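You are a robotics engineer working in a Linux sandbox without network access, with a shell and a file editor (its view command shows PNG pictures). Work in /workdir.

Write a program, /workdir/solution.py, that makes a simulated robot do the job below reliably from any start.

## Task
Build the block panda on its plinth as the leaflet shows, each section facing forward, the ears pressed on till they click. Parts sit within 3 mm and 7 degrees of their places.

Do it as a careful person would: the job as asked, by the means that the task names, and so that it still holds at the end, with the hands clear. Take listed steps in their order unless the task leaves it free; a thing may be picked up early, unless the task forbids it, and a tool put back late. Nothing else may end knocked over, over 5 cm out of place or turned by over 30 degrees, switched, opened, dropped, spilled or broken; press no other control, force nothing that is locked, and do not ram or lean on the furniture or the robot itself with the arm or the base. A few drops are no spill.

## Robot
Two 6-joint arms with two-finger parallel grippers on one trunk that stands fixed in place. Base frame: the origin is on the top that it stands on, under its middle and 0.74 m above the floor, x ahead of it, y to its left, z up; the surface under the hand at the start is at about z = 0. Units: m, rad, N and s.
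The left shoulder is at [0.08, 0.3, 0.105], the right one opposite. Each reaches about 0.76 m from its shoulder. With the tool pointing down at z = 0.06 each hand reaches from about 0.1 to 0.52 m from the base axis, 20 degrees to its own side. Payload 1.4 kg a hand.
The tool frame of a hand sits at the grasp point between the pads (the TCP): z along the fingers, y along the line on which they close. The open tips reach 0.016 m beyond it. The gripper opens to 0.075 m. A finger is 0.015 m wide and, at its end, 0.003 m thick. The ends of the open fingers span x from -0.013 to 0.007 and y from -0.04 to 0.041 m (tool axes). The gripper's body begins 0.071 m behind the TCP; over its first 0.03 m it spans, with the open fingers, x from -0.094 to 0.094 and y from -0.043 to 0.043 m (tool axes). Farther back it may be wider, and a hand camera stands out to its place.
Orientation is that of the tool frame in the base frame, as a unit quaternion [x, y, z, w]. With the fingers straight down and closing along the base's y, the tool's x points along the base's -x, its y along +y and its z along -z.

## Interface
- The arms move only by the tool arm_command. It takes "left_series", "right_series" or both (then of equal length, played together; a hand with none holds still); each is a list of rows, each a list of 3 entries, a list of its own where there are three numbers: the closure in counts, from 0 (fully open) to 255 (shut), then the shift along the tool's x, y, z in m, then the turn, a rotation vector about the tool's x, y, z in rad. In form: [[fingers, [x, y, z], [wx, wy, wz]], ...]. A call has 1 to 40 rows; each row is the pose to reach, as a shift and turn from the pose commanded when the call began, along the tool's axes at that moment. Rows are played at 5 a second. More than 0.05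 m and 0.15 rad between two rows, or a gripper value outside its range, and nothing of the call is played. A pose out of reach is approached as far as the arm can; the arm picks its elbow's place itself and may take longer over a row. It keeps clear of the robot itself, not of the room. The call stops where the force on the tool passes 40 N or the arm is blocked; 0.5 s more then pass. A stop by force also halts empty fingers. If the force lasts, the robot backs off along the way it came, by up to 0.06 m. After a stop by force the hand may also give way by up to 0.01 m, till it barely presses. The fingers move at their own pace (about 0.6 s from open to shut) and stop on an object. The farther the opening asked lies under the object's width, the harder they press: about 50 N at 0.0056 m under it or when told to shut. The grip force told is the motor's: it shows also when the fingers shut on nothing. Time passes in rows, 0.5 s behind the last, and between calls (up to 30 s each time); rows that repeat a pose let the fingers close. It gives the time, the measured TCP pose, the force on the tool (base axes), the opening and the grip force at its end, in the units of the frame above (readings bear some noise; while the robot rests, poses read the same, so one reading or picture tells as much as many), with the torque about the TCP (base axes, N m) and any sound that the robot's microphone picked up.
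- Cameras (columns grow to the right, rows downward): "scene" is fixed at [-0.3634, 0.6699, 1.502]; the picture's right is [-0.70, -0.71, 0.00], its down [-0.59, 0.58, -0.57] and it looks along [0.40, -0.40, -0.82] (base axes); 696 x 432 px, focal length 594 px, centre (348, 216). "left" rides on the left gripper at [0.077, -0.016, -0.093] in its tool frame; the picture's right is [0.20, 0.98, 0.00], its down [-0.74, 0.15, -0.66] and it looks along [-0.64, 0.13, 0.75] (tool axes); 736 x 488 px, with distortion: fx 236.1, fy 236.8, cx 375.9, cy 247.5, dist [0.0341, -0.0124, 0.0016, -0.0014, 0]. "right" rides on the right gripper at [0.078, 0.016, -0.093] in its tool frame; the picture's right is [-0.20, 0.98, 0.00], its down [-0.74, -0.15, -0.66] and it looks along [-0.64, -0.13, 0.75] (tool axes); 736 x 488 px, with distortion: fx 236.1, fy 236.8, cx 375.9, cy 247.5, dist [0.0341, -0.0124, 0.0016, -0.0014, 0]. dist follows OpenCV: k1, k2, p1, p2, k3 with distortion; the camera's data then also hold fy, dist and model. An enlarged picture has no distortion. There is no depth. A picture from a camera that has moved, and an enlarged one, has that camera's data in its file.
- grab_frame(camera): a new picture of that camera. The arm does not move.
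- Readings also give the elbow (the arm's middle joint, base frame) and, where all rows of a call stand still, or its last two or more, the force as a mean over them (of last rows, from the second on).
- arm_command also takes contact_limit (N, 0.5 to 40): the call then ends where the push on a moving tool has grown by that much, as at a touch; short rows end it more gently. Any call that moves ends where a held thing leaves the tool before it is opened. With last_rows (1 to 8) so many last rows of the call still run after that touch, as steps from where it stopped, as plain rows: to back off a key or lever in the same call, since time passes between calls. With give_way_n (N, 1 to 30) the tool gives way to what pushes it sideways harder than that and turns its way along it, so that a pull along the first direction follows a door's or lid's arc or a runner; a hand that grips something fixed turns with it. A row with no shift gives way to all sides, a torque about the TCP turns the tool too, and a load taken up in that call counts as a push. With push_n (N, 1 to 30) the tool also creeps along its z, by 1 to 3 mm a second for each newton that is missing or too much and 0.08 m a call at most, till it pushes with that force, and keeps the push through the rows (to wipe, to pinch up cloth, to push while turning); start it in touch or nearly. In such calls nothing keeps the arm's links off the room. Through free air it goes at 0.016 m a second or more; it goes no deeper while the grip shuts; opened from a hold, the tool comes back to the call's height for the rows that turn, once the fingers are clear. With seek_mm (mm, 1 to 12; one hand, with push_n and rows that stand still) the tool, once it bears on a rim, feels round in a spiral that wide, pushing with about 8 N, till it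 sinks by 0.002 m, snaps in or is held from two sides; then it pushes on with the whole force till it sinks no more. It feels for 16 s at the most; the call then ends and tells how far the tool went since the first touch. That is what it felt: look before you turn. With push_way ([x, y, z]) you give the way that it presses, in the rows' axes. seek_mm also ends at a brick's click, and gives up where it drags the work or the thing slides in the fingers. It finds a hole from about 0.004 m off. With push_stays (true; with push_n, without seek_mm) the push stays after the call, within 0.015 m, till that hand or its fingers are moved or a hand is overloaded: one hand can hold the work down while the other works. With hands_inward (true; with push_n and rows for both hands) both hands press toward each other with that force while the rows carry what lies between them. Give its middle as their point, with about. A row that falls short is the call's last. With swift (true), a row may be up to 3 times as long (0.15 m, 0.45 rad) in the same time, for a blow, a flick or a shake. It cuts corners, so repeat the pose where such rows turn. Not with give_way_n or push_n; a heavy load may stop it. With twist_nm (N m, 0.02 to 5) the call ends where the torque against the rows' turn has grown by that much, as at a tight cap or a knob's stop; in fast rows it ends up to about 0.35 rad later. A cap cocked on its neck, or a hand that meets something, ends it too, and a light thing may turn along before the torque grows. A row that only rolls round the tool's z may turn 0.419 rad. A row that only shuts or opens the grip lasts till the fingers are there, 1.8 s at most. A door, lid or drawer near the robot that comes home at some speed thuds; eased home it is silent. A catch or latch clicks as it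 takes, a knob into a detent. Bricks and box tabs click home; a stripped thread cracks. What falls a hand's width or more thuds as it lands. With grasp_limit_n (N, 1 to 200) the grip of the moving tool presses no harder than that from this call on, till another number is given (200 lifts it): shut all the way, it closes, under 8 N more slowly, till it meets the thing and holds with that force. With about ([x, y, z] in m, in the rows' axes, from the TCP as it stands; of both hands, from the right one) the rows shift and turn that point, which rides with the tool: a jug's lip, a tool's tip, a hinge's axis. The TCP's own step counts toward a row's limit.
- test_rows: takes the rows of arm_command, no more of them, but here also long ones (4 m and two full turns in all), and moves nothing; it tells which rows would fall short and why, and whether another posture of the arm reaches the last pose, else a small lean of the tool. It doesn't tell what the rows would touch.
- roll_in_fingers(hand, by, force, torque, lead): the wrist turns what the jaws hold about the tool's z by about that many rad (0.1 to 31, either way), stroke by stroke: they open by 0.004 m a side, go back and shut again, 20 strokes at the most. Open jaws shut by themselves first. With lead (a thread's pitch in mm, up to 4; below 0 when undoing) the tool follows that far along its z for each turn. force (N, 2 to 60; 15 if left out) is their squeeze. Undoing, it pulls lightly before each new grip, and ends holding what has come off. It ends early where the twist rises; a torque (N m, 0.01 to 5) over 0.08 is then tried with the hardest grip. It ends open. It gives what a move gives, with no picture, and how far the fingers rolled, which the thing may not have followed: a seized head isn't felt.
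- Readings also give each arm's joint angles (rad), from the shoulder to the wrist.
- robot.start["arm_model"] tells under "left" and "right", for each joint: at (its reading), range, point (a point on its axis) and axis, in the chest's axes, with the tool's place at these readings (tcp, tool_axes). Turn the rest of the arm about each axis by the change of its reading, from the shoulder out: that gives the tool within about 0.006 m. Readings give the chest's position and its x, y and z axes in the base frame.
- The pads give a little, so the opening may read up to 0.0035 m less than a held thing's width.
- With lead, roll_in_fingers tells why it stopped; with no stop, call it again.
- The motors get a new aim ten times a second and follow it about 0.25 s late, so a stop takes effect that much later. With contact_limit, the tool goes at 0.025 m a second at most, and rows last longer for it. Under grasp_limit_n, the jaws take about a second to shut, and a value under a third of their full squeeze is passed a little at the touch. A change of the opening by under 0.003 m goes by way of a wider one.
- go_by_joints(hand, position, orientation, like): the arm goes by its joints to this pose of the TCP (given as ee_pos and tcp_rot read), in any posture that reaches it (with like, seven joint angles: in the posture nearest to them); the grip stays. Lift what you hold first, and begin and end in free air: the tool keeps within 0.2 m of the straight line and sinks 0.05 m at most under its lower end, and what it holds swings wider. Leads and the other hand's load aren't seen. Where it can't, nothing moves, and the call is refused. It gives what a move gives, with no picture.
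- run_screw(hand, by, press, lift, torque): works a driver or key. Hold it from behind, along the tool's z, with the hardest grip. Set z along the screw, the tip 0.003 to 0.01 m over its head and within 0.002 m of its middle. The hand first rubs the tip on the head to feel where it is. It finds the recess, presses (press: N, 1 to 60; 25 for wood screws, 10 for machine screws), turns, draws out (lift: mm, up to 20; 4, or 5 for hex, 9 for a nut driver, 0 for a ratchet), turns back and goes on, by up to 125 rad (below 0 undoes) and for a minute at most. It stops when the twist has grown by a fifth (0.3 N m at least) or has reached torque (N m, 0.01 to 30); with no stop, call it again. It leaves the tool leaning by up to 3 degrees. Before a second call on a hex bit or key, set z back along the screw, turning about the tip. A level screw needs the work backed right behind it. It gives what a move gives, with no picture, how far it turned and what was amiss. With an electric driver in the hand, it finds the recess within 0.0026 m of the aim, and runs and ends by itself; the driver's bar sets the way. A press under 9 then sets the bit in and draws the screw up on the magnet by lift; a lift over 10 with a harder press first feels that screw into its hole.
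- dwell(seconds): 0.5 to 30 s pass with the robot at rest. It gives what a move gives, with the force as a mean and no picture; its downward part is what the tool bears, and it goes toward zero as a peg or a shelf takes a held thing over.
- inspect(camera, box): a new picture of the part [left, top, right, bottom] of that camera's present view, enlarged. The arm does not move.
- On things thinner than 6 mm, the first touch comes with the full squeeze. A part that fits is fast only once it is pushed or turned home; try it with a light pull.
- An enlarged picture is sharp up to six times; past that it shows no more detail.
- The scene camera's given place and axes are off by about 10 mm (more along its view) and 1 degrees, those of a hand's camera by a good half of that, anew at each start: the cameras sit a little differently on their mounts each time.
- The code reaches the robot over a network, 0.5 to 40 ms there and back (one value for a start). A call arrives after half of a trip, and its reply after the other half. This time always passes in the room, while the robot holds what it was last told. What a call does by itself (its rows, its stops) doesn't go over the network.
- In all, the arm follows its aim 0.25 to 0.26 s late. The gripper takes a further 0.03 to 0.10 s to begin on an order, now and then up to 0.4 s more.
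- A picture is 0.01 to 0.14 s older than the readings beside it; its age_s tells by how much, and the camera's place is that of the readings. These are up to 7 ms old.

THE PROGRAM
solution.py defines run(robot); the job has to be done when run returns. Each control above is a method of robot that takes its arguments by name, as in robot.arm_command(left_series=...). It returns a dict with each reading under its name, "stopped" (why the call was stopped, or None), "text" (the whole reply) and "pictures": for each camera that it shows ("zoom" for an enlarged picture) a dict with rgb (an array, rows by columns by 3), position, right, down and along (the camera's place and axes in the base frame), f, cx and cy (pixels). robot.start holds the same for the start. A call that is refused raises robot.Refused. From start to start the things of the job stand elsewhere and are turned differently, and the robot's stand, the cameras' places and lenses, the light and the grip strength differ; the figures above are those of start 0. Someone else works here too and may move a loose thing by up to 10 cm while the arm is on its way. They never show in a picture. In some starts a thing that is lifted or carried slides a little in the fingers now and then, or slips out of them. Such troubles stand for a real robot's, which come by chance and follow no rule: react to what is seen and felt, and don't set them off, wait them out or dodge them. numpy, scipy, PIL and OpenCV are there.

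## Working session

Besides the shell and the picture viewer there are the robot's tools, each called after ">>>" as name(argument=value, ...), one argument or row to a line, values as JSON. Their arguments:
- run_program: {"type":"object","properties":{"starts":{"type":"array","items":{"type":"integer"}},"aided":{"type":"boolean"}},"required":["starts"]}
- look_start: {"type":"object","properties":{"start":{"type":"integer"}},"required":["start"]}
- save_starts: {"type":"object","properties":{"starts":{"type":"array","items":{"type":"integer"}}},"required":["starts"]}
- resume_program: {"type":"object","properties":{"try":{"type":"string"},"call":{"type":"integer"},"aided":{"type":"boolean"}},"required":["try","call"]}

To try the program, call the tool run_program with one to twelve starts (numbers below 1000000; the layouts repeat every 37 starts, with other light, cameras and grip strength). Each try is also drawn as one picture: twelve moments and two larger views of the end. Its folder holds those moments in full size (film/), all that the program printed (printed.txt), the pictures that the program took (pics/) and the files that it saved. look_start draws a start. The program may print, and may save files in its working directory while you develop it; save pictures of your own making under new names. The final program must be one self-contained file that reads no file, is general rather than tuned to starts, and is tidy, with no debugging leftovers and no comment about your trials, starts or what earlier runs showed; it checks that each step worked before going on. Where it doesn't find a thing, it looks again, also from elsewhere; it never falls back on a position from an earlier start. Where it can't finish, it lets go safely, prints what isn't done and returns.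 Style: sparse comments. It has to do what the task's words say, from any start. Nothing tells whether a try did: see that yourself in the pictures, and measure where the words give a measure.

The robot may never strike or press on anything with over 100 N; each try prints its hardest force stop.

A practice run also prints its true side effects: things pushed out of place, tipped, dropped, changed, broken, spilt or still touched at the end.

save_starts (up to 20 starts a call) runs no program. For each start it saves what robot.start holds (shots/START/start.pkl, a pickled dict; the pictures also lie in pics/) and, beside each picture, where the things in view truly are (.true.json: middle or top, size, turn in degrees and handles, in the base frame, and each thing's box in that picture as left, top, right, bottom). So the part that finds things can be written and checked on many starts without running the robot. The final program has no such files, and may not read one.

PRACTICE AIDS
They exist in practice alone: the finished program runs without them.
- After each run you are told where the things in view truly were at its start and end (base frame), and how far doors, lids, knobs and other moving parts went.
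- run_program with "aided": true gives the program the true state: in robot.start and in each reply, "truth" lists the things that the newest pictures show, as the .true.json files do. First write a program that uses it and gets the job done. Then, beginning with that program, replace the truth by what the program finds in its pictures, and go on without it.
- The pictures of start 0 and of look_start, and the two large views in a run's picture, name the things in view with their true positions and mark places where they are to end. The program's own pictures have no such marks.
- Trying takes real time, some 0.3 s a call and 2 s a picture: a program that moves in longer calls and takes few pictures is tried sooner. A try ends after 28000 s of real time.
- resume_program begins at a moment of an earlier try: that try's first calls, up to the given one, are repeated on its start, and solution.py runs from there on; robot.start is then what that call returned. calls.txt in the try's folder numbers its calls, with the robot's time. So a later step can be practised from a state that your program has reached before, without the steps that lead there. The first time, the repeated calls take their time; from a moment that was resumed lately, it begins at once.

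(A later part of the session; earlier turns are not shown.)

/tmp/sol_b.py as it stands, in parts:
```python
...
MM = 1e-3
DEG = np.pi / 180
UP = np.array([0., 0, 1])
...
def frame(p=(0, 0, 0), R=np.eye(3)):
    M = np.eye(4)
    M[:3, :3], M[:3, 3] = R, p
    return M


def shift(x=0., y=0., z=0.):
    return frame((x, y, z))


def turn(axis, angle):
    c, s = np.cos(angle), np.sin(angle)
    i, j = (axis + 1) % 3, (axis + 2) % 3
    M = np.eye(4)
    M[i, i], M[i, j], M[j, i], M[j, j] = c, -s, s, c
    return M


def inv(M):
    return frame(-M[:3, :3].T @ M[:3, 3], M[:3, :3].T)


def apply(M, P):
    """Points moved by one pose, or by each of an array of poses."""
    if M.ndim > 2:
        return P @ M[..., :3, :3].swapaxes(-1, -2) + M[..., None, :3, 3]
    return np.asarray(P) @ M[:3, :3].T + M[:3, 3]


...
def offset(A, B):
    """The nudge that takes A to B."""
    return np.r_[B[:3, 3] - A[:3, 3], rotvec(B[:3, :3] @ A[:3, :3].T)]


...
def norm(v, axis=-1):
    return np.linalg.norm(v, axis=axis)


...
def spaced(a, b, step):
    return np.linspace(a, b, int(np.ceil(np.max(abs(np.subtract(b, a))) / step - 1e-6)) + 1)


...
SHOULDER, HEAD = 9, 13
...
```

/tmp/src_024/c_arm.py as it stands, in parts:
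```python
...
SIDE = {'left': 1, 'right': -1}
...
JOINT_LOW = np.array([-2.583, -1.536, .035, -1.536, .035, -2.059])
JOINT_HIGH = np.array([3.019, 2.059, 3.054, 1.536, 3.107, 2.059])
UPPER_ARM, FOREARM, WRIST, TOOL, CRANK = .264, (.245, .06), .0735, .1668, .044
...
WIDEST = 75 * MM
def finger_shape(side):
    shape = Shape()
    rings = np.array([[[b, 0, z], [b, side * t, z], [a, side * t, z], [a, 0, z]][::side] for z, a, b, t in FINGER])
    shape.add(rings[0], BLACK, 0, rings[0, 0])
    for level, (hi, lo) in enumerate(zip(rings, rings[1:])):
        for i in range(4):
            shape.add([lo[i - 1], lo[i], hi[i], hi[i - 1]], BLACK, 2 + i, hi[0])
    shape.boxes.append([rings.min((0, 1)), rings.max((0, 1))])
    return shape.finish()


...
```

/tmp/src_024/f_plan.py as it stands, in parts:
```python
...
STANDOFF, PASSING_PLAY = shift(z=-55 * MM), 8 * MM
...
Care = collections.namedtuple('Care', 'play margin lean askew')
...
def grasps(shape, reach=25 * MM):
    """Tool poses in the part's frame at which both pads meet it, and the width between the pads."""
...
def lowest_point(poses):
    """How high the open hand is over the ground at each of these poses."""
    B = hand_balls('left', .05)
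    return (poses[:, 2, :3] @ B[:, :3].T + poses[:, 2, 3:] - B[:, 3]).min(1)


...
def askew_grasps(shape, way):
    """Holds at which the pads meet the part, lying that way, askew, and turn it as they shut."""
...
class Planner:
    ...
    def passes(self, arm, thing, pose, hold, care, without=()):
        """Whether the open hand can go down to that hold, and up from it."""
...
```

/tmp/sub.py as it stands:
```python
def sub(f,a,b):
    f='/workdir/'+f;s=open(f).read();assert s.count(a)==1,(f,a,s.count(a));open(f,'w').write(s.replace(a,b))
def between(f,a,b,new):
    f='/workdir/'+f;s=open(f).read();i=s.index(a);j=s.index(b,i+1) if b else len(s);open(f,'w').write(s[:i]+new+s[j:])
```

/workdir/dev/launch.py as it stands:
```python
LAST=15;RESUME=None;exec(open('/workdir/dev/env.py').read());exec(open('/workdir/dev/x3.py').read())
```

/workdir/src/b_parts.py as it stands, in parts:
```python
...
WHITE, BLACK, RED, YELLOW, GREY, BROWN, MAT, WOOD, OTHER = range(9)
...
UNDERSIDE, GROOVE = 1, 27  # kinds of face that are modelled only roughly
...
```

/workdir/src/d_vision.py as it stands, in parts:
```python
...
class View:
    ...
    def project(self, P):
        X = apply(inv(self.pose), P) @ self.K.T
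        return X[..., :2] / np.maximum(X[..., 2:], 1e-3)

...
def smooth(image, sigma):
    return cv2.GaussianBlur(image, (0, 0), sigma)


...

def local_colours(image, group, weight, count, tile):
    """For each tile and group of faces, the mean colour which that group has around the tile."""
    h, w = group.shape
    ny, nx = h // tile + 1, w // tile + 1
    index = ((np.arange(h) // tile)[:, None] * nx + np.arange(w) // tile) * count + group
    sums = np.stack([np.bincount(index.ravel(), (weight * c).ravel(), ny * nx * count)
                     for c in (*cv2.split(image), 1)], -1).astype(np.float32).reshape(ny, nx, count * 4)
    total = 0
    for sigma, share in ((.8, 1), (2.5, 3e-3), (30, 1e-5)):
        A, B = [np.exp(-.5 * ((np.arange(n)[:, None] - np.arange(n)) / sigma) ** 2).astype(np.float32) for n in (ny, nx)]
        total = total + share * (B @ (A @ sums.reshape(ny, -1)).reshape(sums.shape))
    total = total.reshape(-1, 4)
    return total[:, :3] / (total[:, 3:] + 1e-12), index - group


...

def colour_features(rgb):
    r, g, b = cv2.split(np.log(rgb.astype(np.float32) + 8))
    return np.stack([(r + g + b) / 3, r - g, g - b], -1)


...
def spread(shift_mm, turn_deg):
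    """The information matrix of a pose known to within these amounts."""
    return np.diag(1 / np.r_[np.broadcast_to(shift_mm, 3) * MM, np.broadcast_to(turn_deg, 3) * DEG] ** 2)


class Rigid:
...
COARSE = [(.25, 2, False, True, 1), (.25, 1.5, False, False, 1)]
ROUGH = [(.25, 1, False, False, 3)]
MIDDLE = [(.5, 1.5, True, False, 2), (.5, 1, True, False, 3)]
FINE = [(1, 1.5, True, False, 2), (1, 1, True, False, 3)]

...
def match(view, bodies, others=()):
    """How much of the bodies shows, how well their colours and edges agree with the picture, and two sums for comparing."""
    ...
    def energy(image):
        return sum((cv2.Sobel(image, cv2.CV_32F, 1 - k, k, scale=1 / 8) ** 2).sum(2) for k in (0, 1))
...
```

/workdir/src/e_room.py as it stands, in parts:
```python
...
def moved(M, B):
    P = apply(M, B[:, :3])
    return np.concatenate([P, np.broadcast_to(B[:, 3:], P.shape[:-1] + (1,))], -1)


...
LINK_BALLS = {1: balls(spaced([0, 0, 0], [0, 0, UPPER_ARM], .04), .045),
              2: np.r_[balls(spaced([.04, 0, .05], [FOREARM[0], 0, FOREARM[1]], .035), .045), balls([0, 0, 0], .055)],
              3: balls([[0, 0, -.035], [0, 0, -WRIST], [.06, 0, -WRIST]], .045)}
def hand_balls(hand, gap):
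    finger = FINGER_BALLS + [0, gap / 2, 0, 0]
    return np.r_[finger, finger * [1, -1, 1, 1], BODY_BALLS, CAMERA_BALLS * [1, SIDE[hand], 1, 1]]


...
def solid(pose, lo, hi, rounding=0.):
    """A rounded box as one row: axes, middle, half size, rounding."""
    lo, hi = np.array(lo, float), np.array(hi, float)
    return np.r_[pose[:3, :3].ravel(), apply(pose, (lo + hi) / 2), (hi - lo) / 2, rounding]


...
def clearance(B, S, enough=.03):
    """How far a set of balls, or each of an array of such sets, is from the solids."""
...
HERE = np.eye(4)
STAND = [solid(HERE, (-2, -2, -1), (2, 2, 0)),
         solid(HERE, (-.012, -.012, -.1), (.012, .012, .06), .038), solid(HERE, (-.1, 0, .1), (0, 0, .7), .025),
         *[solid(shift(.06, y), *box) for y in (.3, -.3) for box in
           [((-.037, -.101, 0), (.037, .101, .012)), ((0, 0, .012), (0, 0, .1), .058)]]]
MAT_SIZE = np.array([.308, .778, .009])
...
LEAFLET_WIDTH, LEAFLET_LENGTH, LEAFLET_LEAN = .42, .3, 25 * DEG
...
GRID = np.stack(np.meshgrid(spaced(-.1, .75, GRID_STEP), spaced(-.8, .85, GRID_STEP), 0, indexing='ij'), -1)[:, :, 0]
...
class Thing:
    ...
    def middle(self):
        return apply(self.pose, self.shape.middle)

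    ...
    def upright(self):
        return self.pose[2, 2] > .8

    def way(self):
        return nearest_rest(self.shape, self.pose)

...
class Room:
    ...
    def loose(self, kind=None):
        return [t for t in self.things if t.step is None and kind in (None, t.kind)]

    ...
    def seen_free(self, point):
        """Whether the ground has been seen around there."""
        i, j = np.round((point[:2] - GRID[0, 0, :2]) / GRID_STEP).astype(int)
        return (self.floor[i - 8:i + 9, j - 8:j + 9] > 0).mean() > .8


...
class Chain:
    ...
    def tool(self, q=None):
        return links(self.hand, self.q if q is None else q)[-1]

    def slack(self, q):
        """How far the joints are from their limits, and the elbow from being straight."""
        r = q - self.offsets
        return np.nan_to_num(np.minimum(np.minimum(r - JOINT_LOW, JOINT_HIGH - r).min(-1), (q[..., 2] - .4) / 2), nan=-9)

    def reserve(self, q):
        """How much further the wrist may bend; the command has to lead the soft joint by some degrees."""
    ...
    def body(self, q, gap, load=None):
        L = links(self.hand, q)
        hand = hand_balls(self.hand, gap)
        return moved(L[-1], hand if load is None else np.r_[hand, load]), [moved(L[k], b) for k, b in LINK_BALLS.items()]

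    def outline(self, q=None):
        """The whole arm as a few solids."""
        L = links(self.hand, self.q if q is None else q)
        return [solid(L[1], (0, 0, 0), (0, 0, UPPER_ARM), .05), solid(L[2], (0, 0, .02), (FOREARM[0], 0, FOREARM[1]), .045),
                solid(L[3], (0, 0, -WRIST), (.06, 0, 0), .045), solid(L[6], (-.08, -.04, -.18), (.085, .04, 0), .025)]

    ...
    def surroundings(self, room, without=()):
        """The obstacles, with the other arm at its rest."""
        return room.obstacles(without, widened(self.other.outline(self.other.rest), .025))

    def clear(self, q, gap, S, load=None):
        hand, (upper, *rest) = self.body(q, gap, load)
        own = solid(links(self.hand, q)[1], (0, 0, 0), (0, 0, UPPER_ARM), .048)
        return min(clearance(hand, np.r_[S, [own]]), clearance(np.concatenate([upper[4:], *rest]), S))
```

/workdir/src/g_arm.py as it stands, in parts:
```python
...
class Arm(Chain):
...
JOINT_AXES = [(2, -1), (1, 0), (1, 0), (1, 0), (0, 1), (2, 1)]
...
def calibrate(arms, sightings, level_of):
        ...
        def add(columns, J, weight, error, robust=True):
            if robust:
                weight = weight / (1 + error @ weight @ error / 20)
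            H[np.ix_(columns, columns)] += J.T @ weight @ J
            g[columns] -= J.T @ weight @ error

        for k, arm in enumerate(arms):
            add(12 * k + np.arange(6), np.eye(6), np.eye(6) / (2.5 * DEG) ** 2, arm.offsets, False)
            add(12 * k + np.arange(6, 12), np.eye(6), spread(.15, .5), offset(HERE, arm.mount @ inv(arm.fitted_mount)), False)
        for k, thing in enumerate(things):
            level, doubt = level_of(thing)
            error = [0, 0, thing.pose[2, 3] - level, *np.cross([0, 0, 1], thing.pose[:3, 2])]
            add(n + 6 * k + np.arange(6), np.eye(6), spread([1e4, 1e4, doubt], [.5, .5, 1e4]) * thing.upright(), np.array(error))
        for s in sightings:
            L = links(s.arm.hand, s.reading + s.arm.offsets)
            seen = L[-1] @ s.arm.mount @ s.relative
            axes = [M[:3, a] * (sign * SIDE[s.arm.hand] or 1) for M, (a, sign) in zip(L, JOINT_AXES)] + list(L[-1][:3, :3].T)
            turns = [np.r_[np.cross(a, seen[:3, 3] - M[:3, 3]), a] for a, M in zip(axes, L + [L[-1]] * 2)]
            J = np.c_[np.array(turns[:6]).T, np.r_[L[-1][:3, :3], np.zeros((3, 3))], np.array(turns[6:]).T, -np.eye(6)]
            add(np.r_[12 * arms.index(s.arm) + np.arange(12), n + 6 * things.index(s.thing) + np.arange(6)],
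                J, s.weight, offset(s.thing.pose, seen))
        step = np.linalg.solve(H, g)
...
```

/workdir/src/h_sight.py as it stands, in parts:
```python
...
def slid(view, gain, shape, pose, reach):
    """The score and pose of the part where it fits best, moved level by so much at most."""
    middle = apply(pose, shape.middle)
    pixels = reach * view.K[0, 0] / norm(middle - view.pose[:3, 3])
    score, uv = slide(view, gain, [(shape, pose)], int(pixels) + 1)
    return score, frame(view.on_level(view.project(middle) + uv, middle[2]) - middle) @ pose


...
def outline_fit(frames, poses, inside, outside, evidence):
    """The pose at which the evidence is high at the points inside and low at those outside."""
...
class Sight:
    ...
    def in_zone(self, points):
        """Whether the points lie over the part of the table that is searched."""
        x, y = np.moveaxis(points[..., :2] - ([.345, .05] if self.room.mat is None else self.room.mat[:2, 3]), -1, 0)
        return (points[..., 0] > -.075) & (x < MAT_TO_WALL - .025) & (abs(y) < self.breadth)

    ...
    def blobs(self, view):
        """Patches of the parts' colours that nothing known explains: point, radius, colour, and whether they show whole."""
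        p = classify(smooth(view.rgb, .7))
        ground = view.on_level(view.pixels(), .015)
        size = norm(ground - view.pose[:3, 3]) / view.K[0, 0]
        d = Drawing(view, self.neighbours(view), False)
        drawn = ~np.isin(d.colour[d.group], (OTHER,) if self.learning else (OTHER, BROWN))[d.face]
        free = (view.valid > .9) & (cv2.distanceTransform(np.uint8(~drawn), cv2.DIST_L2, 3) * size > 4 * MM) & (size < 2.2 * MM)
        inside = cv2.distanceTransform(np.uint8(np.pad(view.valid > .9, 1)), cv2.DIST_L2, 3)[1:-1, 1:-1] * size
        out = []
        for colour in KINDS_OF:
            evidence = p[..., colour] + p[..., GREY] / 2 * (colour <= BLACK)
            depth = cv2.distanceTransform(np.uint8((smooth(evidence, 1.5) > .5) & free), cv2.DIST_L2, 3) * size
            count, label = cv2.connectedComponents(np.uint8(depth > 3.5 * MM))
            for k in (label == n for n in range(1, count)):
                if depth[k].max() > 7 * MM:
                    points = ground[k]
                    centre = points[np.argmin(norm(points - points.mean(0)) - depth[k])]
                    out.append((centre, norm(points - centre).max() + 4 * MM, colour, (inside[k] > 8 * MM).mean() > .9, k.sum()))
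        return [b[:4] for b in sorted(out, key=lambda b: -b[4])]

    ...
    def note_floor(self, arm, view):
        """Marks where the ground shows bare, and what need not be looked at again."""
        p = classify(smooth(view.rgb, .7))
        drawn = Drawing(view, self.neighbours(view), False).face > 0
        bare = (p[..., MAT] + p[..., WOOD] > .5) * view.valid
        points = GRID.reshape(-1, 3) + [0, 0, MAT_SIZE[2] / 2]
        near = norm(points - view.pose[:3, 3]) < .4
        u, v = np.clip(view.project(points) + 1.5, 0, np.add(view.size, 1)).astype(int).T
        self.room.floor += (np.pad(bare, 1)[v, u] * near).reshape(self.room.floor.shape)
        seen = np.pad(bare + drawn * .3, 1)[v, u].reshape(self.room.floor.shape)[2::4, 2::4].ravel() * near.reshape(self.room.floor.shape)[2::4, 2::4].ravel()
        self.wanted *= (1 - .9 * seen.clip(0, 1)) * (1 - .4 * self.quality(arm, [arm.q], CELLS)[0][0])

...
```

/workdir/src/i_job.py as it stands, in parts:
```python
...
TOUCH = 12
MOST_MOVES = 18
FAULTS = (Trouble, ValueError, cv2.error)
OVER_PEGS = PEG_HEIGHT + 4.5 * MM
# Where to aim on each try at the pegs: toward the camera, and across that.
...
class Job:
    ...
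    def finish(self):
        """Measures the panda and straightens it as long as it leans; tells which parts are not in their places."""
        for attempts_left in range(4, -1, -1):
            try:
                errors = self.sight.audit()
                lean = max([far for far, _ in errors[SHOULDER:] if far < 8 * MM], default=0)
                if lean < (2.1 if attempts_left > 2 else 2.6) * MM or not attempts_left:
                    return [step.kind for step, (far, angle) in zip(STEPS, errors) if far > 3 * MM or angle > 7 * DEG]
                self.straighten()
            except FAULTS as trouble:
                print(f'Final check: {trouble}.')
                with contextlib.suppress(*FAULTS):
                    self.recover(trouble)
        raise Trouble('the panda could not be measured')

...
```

```bash
cd /workdir; cat > /tmp/e1.py <<'EOF'
exec(open('/workdir/dev/sub.py').read())
sub('src/c_arm.py',"for level, (hi, lo) in enumerate(zip(rings, rings[1:])):","for hi, lo in zip(rings, rings[1:]):")
f='src/i_job.py'
sub(f,"""        for attempts_left in range(4, -1, -1):
""","""        for allowed in LEANS_ALLOWED:
""")
sub(f,"""                lean = max([far for far, _ in errors[SHOULDER:] if far < 8 * MM], default=0)
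                if lean < (2.1 if attempts_left > 2 else 2.6) * MM or not attempts_left:
""","""                if max([far for far, _ in errors[SHOULDER:] if far < 8 * MM], default=0) < allowed:
""")
sub(f,"MOST_MOVES = 18\n","MOST_MOVES = 18\nLEANS_ALLOWED = np.array([1.8, 2.1, 2.3, 2.6, np.inf]) * MM\n")
EOF
python /tmp/e1.py; awk 'length>120 {print FILENAME":"FNR": "$0}' src/*.py
```

```text
src/b_parts.py:85:                 shape.add(np.c_[[ring[n], ring[n - 1], groove[n - 1], groove[n]], [z0] * 4], colour, UNDERSIDE, (x, y, z), True)
src/c_arm.py:15:              shift(z=UPPER_ARM) @ turn(1, q[2] - np.pi / 2), shift(FOREARM[0], 0, FOREARM[1]) @ turn(1, q[3] - np.pi / 2),
src/c_arm.py:37:     return np.stack([-s * pan, lean, dip - lean + np.pi / 2, pitch - dip + np.pi / 2, np.pi / 2 + s * yaw, s * roll], -1)
src/d_vision.py:144:         A, B = [np.exp(-.5 * ((np.arange(n)[:, None] - np.arange(n)) / sigma) ** 2).astype(np.float32) for n in (ny, nx)]
src/d_vision.py:242: LOOKS_LIKE = np.array([[1, .08, 0, 0, .8, 0, 0, 0, .1], [.2, 1, 0, 0, .8, .05, 0, 0, .1], [.05, .05, 1, 0, .05, .1, 0, 0, .5],
src/d_vision.py:243:                        [.05, 0, 0, 1, .05, .2, 0, .1, .5], [1, .6, .1, 0, 1, .05, 0, 0, .1], [.05, .1, 0, 0, .1, 1, 0, .05, .1]],
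src/d_vision.py:387:         field = cv2.copyMakeBorder(gain[..., c], *[reach] * 4, cv2.BORDER_CONSTANT)[y:y + h + 2 * reach, x:x + w + 2 * reach]
src/d_vision.py:398:     """How much of the bodies shows, how well their colours and edges agree with the picture, and two sums for comparing."""
src/d_vision.py:407:     whole, left = (np.log1p(energy(image) / 2) * (smooth(view.valid, 2) > .97) for image in (t.image, t.image - t.drawn))
src/d_vision.py:418:     """Aligns the rigid in three ways and, unless they agree on a good fit, from further starts; tells how well it fits."""
src/d_vision.py:429:     for n, (d, stages) in enumerate([(still, []), (by_colour, []), (still, COARSE + ROUGH), *[(d, ROUGH) for d in starts]]):
src/e_room.py:179:                 for lo, hi in t.shape.boxes if (abs(apply(inv(t.pose), point) - (lo + hi) / 2) < (hi - lo) / 2)[:2].all()]
src/e_room.py:219:         return np.nan_to_num(np.minimum(np.minimum(r - JOINT_LOW, JOINT_HIGH - r).min(-1), (q[..., 2] - .4) / 2), nan=-9)
src/e_room.py:241:         return moved(L[-1], hand if load is None else np.r_[hand, load]), [moved(L[k], b) for k, b in LINK_BALLS.items()]
src/e_room.py:246:         return [solid(L[1], (0, 0, 0), (0, 0, UPPER_ARM), .05), solid(L[2], (0, 0, .02), (FOREARM[0], 0, FOREARM[1]), .045),
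src/f_plan.py:14:          Care(3 * MM, 1.5 * MM, 4 * DEG, True), Care(2.2 * MM, 0, 8 * DEG, False), Care(2.2 * MM, -1 * MM, 8 * DEG, True)]
src/f_plan.py:85:     return holds[(enter[:, 0] < lo + 7 * MM) & (leave[:, 0] > hi - 7 * MM) & (hi - lo < 66 * MM) & (lowest_point(pose @ G) > 0)]
src/f_plan.py:161:             holds['cost'] += 5 * np.exp(-(norm(M[:, :3, 3] - failed[:3, 3]) / .025) ** 2 - 4 * ((M - failed) ** 2).sum((1, 2)))
src/f_plan.py:174:             holds['cost'] += 4 * np.exp(-clearance(moved(M, hand_balls(arm.hand, .06)[::5]), np.array(STAND[1:]), .06) / .015)
src/f_plan.py:199:             holds = askew_grasps(thing.shape, tuple(thing.way().flat)) if care.askew and not final else grasps(thing.shape)
src/f_plan.py:203:             found[arm] += itertools.islice((h for h in ranked if self.passes(arm, thing, pose, h, care, without)), count)
src/f_plan.py:222:         poses = (np.reshape([frame(p) for p in spots if self.room.seen_free(p)], (-1, 1, 4, 4)) @ turns).reshape(-1, 4, 4)
src/f_plan.py:229:         cost = 2 * np.exp(-(free - .01) / .012) + norm(poses[:, :3, 3] - thing.middle()) / .25 + self.rng.random(len(free))
src/f_plan.py:290:                 A, B = (moved(h['pose'], hand_balls(a.hand, h['width'] + PASSING_PLAY)) for a, h in ((arm, first), (arm.other, second)))
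src/f_plan.py:316:         near = sorted((t for t in self.room.loose() if t is not thing), key=lambda t: norm(t.middle() - thing.middle()))[:4]
src/g_arm.py:140:         dark = np.float32(np.clip(4.45 - colour_features(small.rgb)[..., 0], -.4, .4))[..., None] * np.ones(6, np.float32)
src/g_arm.py:181:             add(12 * k + np.arange(6, 12), np.eye(6), spread(.15, .5), offset(HERE, arm.mount @ inv(arm.fitted_mount)), False)
src/g_arm.py:185:             add(n + 6 * k + np.arange(6), np.eye(6), spread([1e4, 1e4, doubt], [.5, .5, 1e4]) * thing.upright(), np.array(error))
src/g_arm.py:189:             axes = [M[:3, a] * (sign * SIDE[s.arm.hand] or 1) for M, (a, sign) in zip(L, JOINT_AXES)] + list(L[-1][:3, :3].T)
src/h_sight.py:58:     points, signs = np.r_[inside, outside], np.r_[np.ones(len(inside)) / len(inside), -np.ones(len(outside)) / len(outside)]
src/h_sight.py:62:         u, v = np.moveaxis(np.clip(view.project(apply(poses, points)) + 1.5, 0, np.add(view.size, 1)).astype(int), -1, 0)
src/h_sight.py:140:             return (self.in_zone(arm.tool(q)[:3, 3]) and arm.clear(q, WIDEST, np.r_[S, arm.other.outline(arm.other.rest)]) > .025
src/h_sight.py:196:         """Patches of the parts' colours that nothing known explains: point, radius, colour, and whether they show whole."""
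src/h_sight.py:202:         free = (view.valid > .9) & (cv2.distanceTransform(np.uint8(~drawn), cv2.DIST_L2, 3) * size > 4 * MM) & (size < 2.2 * MM)
src/h_sight.py:213:                     out.append((centre, norm(points - centre).max() + 4 * MM, colour, (inside[k] > 8 * MM).mean() > .9, k.sum()))
src/h_sight.py:283:             poses = np.array([frame(mat + [x, y, 0]) for x in spaced(-reach, reach, reach / 8) for y in spaced(-reach, reach, reach / 8)])
src/h_sight.py:290:         face = apply(turn(1, LEAFLET_LEAN), face + [[0, y, z] for y in spaced(.01 - w, w - .01, .02) for z in (.008, .02)])
src/h_sight.py:293:         self.room.leaflet = outline_fit(views, poses, face[abs(face[:, 1]) < w], np.r_[face[abs(face[:, 1]) > w], floor],
src/h_sight.py:307:         seen = np.pad(bare + drawn * .3, 1)[v, u].reshape(self.room.floor.shape)[2::4, 2::4].ravel() * near.reshape(self.room.floor.shape)[2::4, 2::4].ravel()
src/h_sight.py:323:             align(near, [rigid], others, [(.5, 2, False, True, 1), (.5, 1.5, True, False, 2), (1, 1.5, True, False, 2), (1, 1, True, False, 2)])
src/h_sight.py:360:             patch = next((b for b in self.blobs(view) if b[2] != BROWN and all(norm(b[0] - p) > .02 for p in tried)), None)
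src/h_sight.py:467:             moved_to = max((slid(small, gain, plinth.shape, old @ turn(2, a), .12) for a in np.arange(-40, 41, 4) * DEG),
src/h_sight.py:485:             eyes = apply(inv(plinth.pose), np.array([(arm.tool(q) @ arm.mount)[:3, 3] for q in Q]) - middle + plinth.pose[:3, 3])
src/i_job.py:244:         return q is not None and lean < 9 * DEG and arm.clear(q, arm.gap + 3 * MM, arm.surroundings(self.room)) > -1.5 * MM
```

```bash
cd /workdir; cat > /tmp/e1.py <<'EOF'
exec(open('/workdir/dev/sub.py').read())
sub('src/b_parts.py',"""                shape.add(np.c_[[ring[n], ring[n - 1], groove[n - 1], groove[n]], [z0] * 4], colour, UNDERSIDE, (x, y, z), True)
""","""                wall = [ring[n], ring[n - 1], groove[n - 1], groove[n]]
                shape.add(np.c_[wall, [z0] * 4], colour, UNDERSIDE, (x, y, z), True)
""")
f='src/c_arm.py'
sub(f,"""             shift(z=UPPER_ARM) @ turn(1, q[2] - np.pi / 2), shift(FOREARM[0], 0, FOREARM[1]) @ turn(1, q[3] - np.pi / 2),
""","""             shift(z=UPPER_ARM) @ turn(1, q[2] - np.pi / 2),
             shift(FOREARM[0], 0, FOREARM[1]) @ turn(1, q[3] - np.pi / 2),
""")
sub(f,"""    return np.stack([-s * pan, lean, dip - lean + np.pi / 2, pitch - dip + np.pi / 2, np.pi / 2 + s * yaw, s * roll], -1)
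""","""    square = np.pi / 2
    return np.stack([-s * pan, lean, square + dip - lean, square + pitch - dip, square + s * yaw, s * roll], -1)
""")
f='src/d_vision.py'
sub(f,"""        A, B = [np.exp(-.5 * ((np.arange(n)[:, None] - np.arange(n)) / sigma) ** 2).astype(np.float32) for n in (ny, nx)]
""","""        A, B = [np.float32(np.exp(-.5 * ((np.arange(n)[:, None] - np.arange(n)) / sigma) ** 2)) for n in (ny, nx)]
""")
between(f,"LOOKS_LIKE = np.array(","def colour_features","""LOOKS_LIKE = np.float32([[1, .08, 0, 0, .8, 0, 0, 0, .1], [.2, 1, 0, 0, .8, .05, 0, 0, .1],
                         [.05, .05, 1, 0, .05, .1, 0, 0, .5], [.05, 0, 0, 1, .05, .2, 0, .1, .5],
                         [1, .6, .1, 0, 1, .05, 0, 0, .1], [.05, .1, 0, 0, .1, 1, 0, .05, .1]])


""")
sub(f,"""        field = cv2.copyMakeBorder(gain[..., c], *[reach] * 4, cv2.BORDER_CONSTANT)[y:y + h + 2 * reach, x:x + w + 2 * reach]
""","""        field = np.pad(gain[..., c], reach)[y:y + h + 2 * reach, x:x + w + 2 * reach]
""")
sub(f,'"""How much of the bodies shows, how well their colours and edges agree with the picture, and two sums for comparing."""','"""How much of the bodies shows, how well their colours and edges fit, and two sums for comparing."""')
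sub(f,"""    whole, left = (np.log1p(energy(image) / 2) * (smooth(view.valid, 2) > .97) for image in (t.image, t.image - t.drawn))
""","""    valid = smooth(view.valid, 2) > .97
    whole, left = (np.log1p(energy(image) / 2) * valid for image in (t.image, t.image - t.drawn))
""")
sub(f,'"""Aligns the rigid in three ways and, unless they agree on a good fit, from further starts; tells how well it fits."""','"""Aligns the rigid in three ways and, unless they agree on a good fit, from further guesses; gives the match."""')
sub(f,"""    for n, (d, stages) in enumerate([(still, []), (by_colour, []), (still, COARSE + ROUGH), *[(d, ROUGH) for d in starts]]):
""","""    ways = [(still, []), (by_colour, []), (still, COARSE + ROUGH), *[(d, ROUGH) for d in starts]]
    for n, (d, stages) in enumerate(ways):
""")
sub(f,"""FINE = [""","""QUICK = [(.5, 2, False, True, 1), (.5, 1.5, True, False, 2), (1, 1.5, True, False, 2), (1, 1, True, False, 2)]
FINE = [""")
f='src/e_room.py'
sub(f,"""                for lo, hi in t.shape.boxes if (abs(apply(inv(t.pose), point) - (lo + hi) / 2) < (hi - lo) / 2)[:2].all()]
""","""                for lo, hi in t.shape.boxes if (abs(2 * apply(inv(t.pose), point) - lo - hi) < hi - lo)[:2].all()]
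""")
sub(f,"""        r = q - self.offsets
        return np.nan_to_num(np.minimum(np.minimum(r - JOINT_LOW, JOINT_HIGH - r).min(-1), (q[..., 2] - .4) / 2), nan=-9)
""","""        r = q - self.offsets
        limits = np.minimum(r - JOINT_LOW, JOINT_HIGH - r).min(-1)
        return np.nan_to_num(np.minimum(limits, (q[..., 2] - .4) / 2), nan=-9)
""")
sub(f,"""        hand = hand_balls(self.hand, gap)
        return moved(L[-1], hand if load is None else np.r_[hand, load]), [moved(L[k], b) for k, b in LINK_BALLS.items()]
""","""        hand = hand_balls(self.hand, gap)
        hand = hand if load is None else np.r_[hand, load]
        return moved(L[-1], hand), [moved(L[k], b) for k, b in LINK_BALLS.items()]
""")
sub(f,"""        return [solid(L[1], (0, 0, 0), (0, 0, UPPER_ARM), .05), solid(L[2], (0, 0, .02), (FOREARM[0], 0, FOREARM[1]), .045),
""","""        return [solid(L[1], (0, 0, 0), (0, 0, UPPER_ARM), .05),
                solid(L[2], (0, 0, .02), (FOREARM[0], 0, FOREARM[1]), .045),
""")
f='src/f_plan.py'
sub(f,"""Care(3 * MM, 1.5 * MM, 4 * DEG, True), Care(2.2 * MM, 0, 8 * DEG, False), Care(2.2 * MM, -1 * MM, 8 * DEG, True)]""","""Care(3 * MM, 1.5 * MM, 4 * DEG, True), Care(2.2 * MM, 0, 8 * DEG, False),
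         Care(2.2 * MM, -1 * MM, 8 * DEG, True)]""")
sub(f,"""    return holds[(enter[:, 0] < lo + 7 * MM) & (leave[:, 0] > hi - 7 * MM) & (hi - lo < 66 * MM) & (lowest_point(pose @ G) > 0)]
""","""    fits = (enter[:, 0] < lo + 7 * MM) & (leave[:, 0] > hi - 7 * MM) & (hi - lo < 66 * MM)
    return holds[fits & (lowest_point(pose @ G) > 0)]
""")
sub(f,"""            holds['cost'] += 5 * np.exp(-(norm(M[:, :3, 3] - failed[:3, 3]) / .025) ** 2 - 4 * ((M - failed) ** 2).sum((1, 2)))
""","""            unlike = (norm(M[:, :3, 3] - failed[:3, 3]) / .025) ** 2 + 4 * ((M - failed) ** 2).sum((1, 2))
            holds['cost'] += 5 * np.exp(-unlike)
""")
sub(f,"""            holds['cost'] += 4 * np.exp(-clearance(moved(M, hand_balls(arm.hand, .06)[::5]), np.array(STAND[1:]), .06) / .015)
""","""            to_stand = clearance(moved(M, hand_balls(arm.hand, .06)[::5]), np.array(STAND[1:]), .06)
            holds['cost'] += 4 * np.exp(-to_stand / .015)
""")
sub(f,"""            holds = askew_grasps(thing.shape, tuple(thing.way().flat)) if care.askew and not final else grasps(thing.shape)
""","""            askew = care.askew and not final
            holds = askew_grasps(thing.shape, tuple(thing.way().flat)) if askew else grasps(thing.shape)
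""")
sub(f,"""            found[arm] += itertools.islice((h for h in ranked if self.passes(arm, thing, pose, h, care, without)), count)
""","""            passing = (h for h in ranked if self.passes(arm, thing, pose, h, care, without))
            found[arm] += itertools.islice(passing, count)
""")
sub(f,"""        poses = (np.reshape([frame(p) for p in spots if self.room.seen_free(p)], (-1, 1, 4, 4)) @ turns).reshape(-1, 4, 4)
""","""        spots = np.reshape([frame(p) for p in spots if self.room.seen_free(p)], (-1, 1, 4, 4))
        poses = (spots @ turns).reshape(-1, 4, 4)
""")
sub(f,"""        cost = 2 * np.exp(-(free - .01) / .012) + norm(poses[:, :3, 3] - thing.middle()) / .25 + self.rng.random(len(free))
""","""        distance = norm(poses[:, :3, 3] - thing.middle())
        cost = 2 * np.exp(-(free - .01) / .012) + distance / .25 + self.rng.random(len(free))
""")
sub(f,"""                A, B = (moved(h['pose'], hand_balls(a.hand, h['width'] + PASSING_PLAY)) for a, h in ((arm, first), (arm.other, second)))
""","""                A, B = (moved(h['pose'], hand_balls(a.hand, h['width'] + PASSING_PLAY))
                        for a, h in ((arm, first), (arm.other, second)))
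""")
sub(f,"""        near = sorted((t for t in self.room.loose() if t is not thing), key=lambda t: norm(t.middle() - thing.middle()))[:4]
""","""        others = (t for t in self.room.loose() if t is not thing)
        near = sorted(others, key=lambda t: norm(t.middle() - thing.middle()))[:4]
""")
f='src/g_arm.py'
sub(f,"""        dark = np.float32(np.clip(4.45 - colour_features(small.rgb)[..., 0], -.4, .4))[..., None] * np.ones(6, np.float32)
""","""        dark = np.float32(np.clip(4.45 - colour_features(small.rgb)[..., :1], -.4, .4)).repeat(6, 2)
""")
sub(f,"""            add(12 * k + np.arange(6, 12), np.eye(6), spread(.15, .5), offset(HERE, arm.mount @ inv(arm.fitted_mount)), False)
""","""            drift = offset(HERE, arm.mount @ inv(arm.fitted_mount))
            add(12 * k + np.arange(6, 12), np.eye(6), spread(.15, .5), drift, False)
""")
sub(f,"""            error = [0, 0, thing.pose[2, 3] - level, *np.cross([0, 0, 1], thing.pose[:3, 2])]
            add(n + 6 * k + np.arange(6), np.eye(6), spread([1e4, 1e4, doubt], [.5, .5, 1e4]) * thing.upright(), np.array(error))
""","""            error = np.r_[0, 0, thing.pose[2, 3] - level, np.cross(UP, thing.pose[:3, 2])]
            add(n + 6 * k + np.arange(6), np.eye(6), spread([1e4, 1e4, doubt], [.5, .5, 1e4]) * thing.upright(), error)
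""")
sub(f,"""            axes = [M[:3, a] * (sign * SIDE[s.arm.hand] or 1) for M, (a, sign) in zip(L, JOINT_AXES)] + list(L[-1][:3, :3].T)
""","""            axes = [M[:3, a] * (sign * SIDE[s.arm.hand] or 1) for M, (a, sign) in zip(L, JOINT_AXES)]
            axes += list(L[-1][:3, :3].T)
""")
f='src/h_sight.py'
sub(f,"""    points, signs = np.r_[inside, outside], np.r_[np.ones(len(inside)) / len(inside), -np.ones(len(outside)) / len(outside)]
    score = 0
""","""    points, score = apply(poses, np.r_[inside, outside]), 0
    signs = np.r_[np.ones(len(inside)) / len(inside), -np.ones(len(outside)) / len(outside)]
""")
sub(f,"view.project(apply(poses, points))","view.project(points)")
sub(f,"""            return (self.in_zone(arm.tool(q)[:3, 3]) and arm.clear(q, WIDEST, np.r_[S, arm.other.outline(arm.other.rest)]) > .025
                    and all(clearance(B, S) > .004 for B in lines))
""","""            return (self.in_zone(arm.tool(q)[:3, 3]) and all(clearance(B, S) > .004 for B in lines)
                    and arm.clear(q, WIDEST, np.r_[S, arm.other.outline(arm.other.rest)]) > .025)
""")
sub(f,"point, radius, colour, and whether they show whole.","point, radius, colour, and if they show whole.")
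sub(f,"""        free = (view.valid > .9) & (cv2.distanceTransform(np.uint8(~drawn), cv2.DIST_L2, 3) * size > 4 * MM) & (size < 2.2 * MM)
        inside = cv2.distanceTransform(np.uint8(np.pad(view.valid > .9, 1)), cv2.DIST_L2, 3)[1:-1, 1:-1] * size
""","""        free = (view.valid > .9) & (depth_in(~drawn) * size > 4 * MM) & (size < 2.2 * MM)
        inside = depth_in(np.pad(view.valid > .9, 1))[1:-1, 1:-1] * size > 8 * MM
""")
sub(f,"cv2.distanceTransform(np.uint8((smooth(evidence, 1.5) > .5) & free), cv2.DIST_L2, 3)","depth_in((smooth(evidence, 1.5) > .5) & free)")
sub(f,"(inside[k] > 8 * MM).mean()","inside[k].mean()")
sub('src/d_vision.py',"def local_colours(","""def depth_in(mask):
    return cv2.distanceTransform(np.uint8(mask), cv2.DIST_L2, 3)


def local_colours(""")
sub(f,"""            poses = np.array([frame(mat + [x, y, 0]) for x in spaced(-reach, reach, reach / 8) for y in spaced(-reach, reach, reach / 8)])
""","""            steps = spaced(-reach, reach, reach / 8)
            poses = np.array([frame(mat + [x, y, 0]) for x in steps for y in steps])
""")
sub(f,"""        face = apply(turn(1, LEAFLET_LEAN), face + [[0, y, z] for y in spaced(.01 - w, w - .01, .02) for z in (.008, .02)])
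""","""        face += [[0, y, z] for y in spaced(.01 - w, w - .01, .02) for z in (.008, .02)]
        face = apply(turn(1, LEAFLET_LEAN), face)
""")
sub(f,"""        self.room.leaflet = outline_fit(views, poses, face[abs(face[:, 1]) < w], np.r_[face[abs(face[:, 1]) > w], floor],
""","""        inside = abs(face[:, 1]) < w
        self.room.leaflet = outline_fit(views, poses, face[inside], np.r_[face[~inside], floor],
""")
between(f,"""        points = GRID.reshape(-1, 3) + [0, 0, MAT_SIZE[2] / 2]""","""        self.wanted *= (1 - .9""","""        points = GRID + [0, 0, MAT_SIZE[2] / 2]
        near = norm(points - view.pose[:3, 3]) < .4
        u, v = np.moveaxis(np.clip(view.project(points) + 1.5, 0, np.add(view.size, 1)).astype(int), -1, 0)
        self.room.floor += np.pad(bare, 1)[v, u] * near
        seen = (np.pad(bare + drawn * .3, 1)[v, u] * near)[2::4, 2::4].ravel()
""")
sub(f,"[(.5, 2, False, True, 1), (.5, 1.5, True, False, 2), (1, 1.5, True, False, 2), (1, 1, True, False, 2)]","QUICK")
sub(f,"""            patch = next((b for b in self.blobs(view) if b[2] != BROWN and all(norm(b[0] - p) > .02 for p in tried)), None)
""","""            fresh = (b for b in self.blobs(view) if b[2] != BROWN and all(norm(b[0] - p) > .02 for p in tried))
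            patch = next(fresh, None)
""")
sub(f,"""            moved_to = max((slid(small, gain, plinth.shape, old @ turn(2, a), .12) for a in np.arange(-40, 41, 4) * DEG),
                           key=lambda s: s[0])[1]
            for pose in (old, moved_to):
""","""            trials = [slid(small, gain, plinth.shape, old @ turn(2, a), .12) for a in np.arange(-40, 41, 4) * DEG]
            for pose in (old, max(trials, key=lambda t: t[0])[1]):
""")
sub(f,"""            eyes = apply(inv(plinth.pose), np.array([(arm.tool(q) @ arm.mount)[:3, 3] for q in Q]) - middle + plinth.pose[:3, 3])
""","""            eyes = np.array([(arm.tool(q) @ arm.mount)[:3, 3] - middle for q in Q]) @ plinth.pose[:3, :3]
""")
sub('src/i_job.py',"""        return q is not None and lean < 9 * DEG and arm.clear(q, arm.gap + 3 * MM, arm.surroundings(self.room)) > -1.5 * MM
""","""        S = arm.surroundings(self.room)
        return q is not None and lean < 9 * DEG and arm.clear(q, arm.gap + 3 * MM, S) > -1.5 * MM
""")
EOF
python /tmp/e1.py; awk 'length>120 {print FILENAME":"FNR": "$0}' src/*.py; python dev/build.py; cat dev/f4.py | head -20; time python dev/f4.py 3 2>&1 | tail -12
```

```text
exec(open('/workdir/dev/env.py').read());exec(open('/workdir/dev/fake.py').read())
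import importlib.util;sp=importlib.util.spec_from_file_location('sol','/workdir/solution.py');sol=importlib.util.module_from_spec(sp);sp.loader.exec_module(sol)
st=int(sys.argv[1]);R=Fake(st,int(sys.argv[2]) if sys.argv[2:] else 0);t0=time.time();sol.run(R);print(R.t,R.calls,time.time()-t0)
Step 8: the foot is not to be found.
Step 8: the foot is not to be found.
Step 8: the foot is not to be found.
Step 8: the foot is not to be found.
Step 8: the foot is not to be found.
Step 8: the foot is not to be found.
Step 8: the foot is not to be found.
Step 8: the foot is not to be found.
Step 8: the foot is not to be found.
Step 8: the foot is not to be found.
Not done, because the foot is not to be found. Not put on: foot, shoulder, scarf, snout, eyes, head, ear, ear.
5191.599999997802 2471 509.07251596450806
real	8m30.145s
user	8m19.317s
sys	0m13.095s
```

```bash
cd /workdir; cp solution.py /tmp/sol_c.py; cp dev/launch.py solution.py
```

```text
(no output)
```

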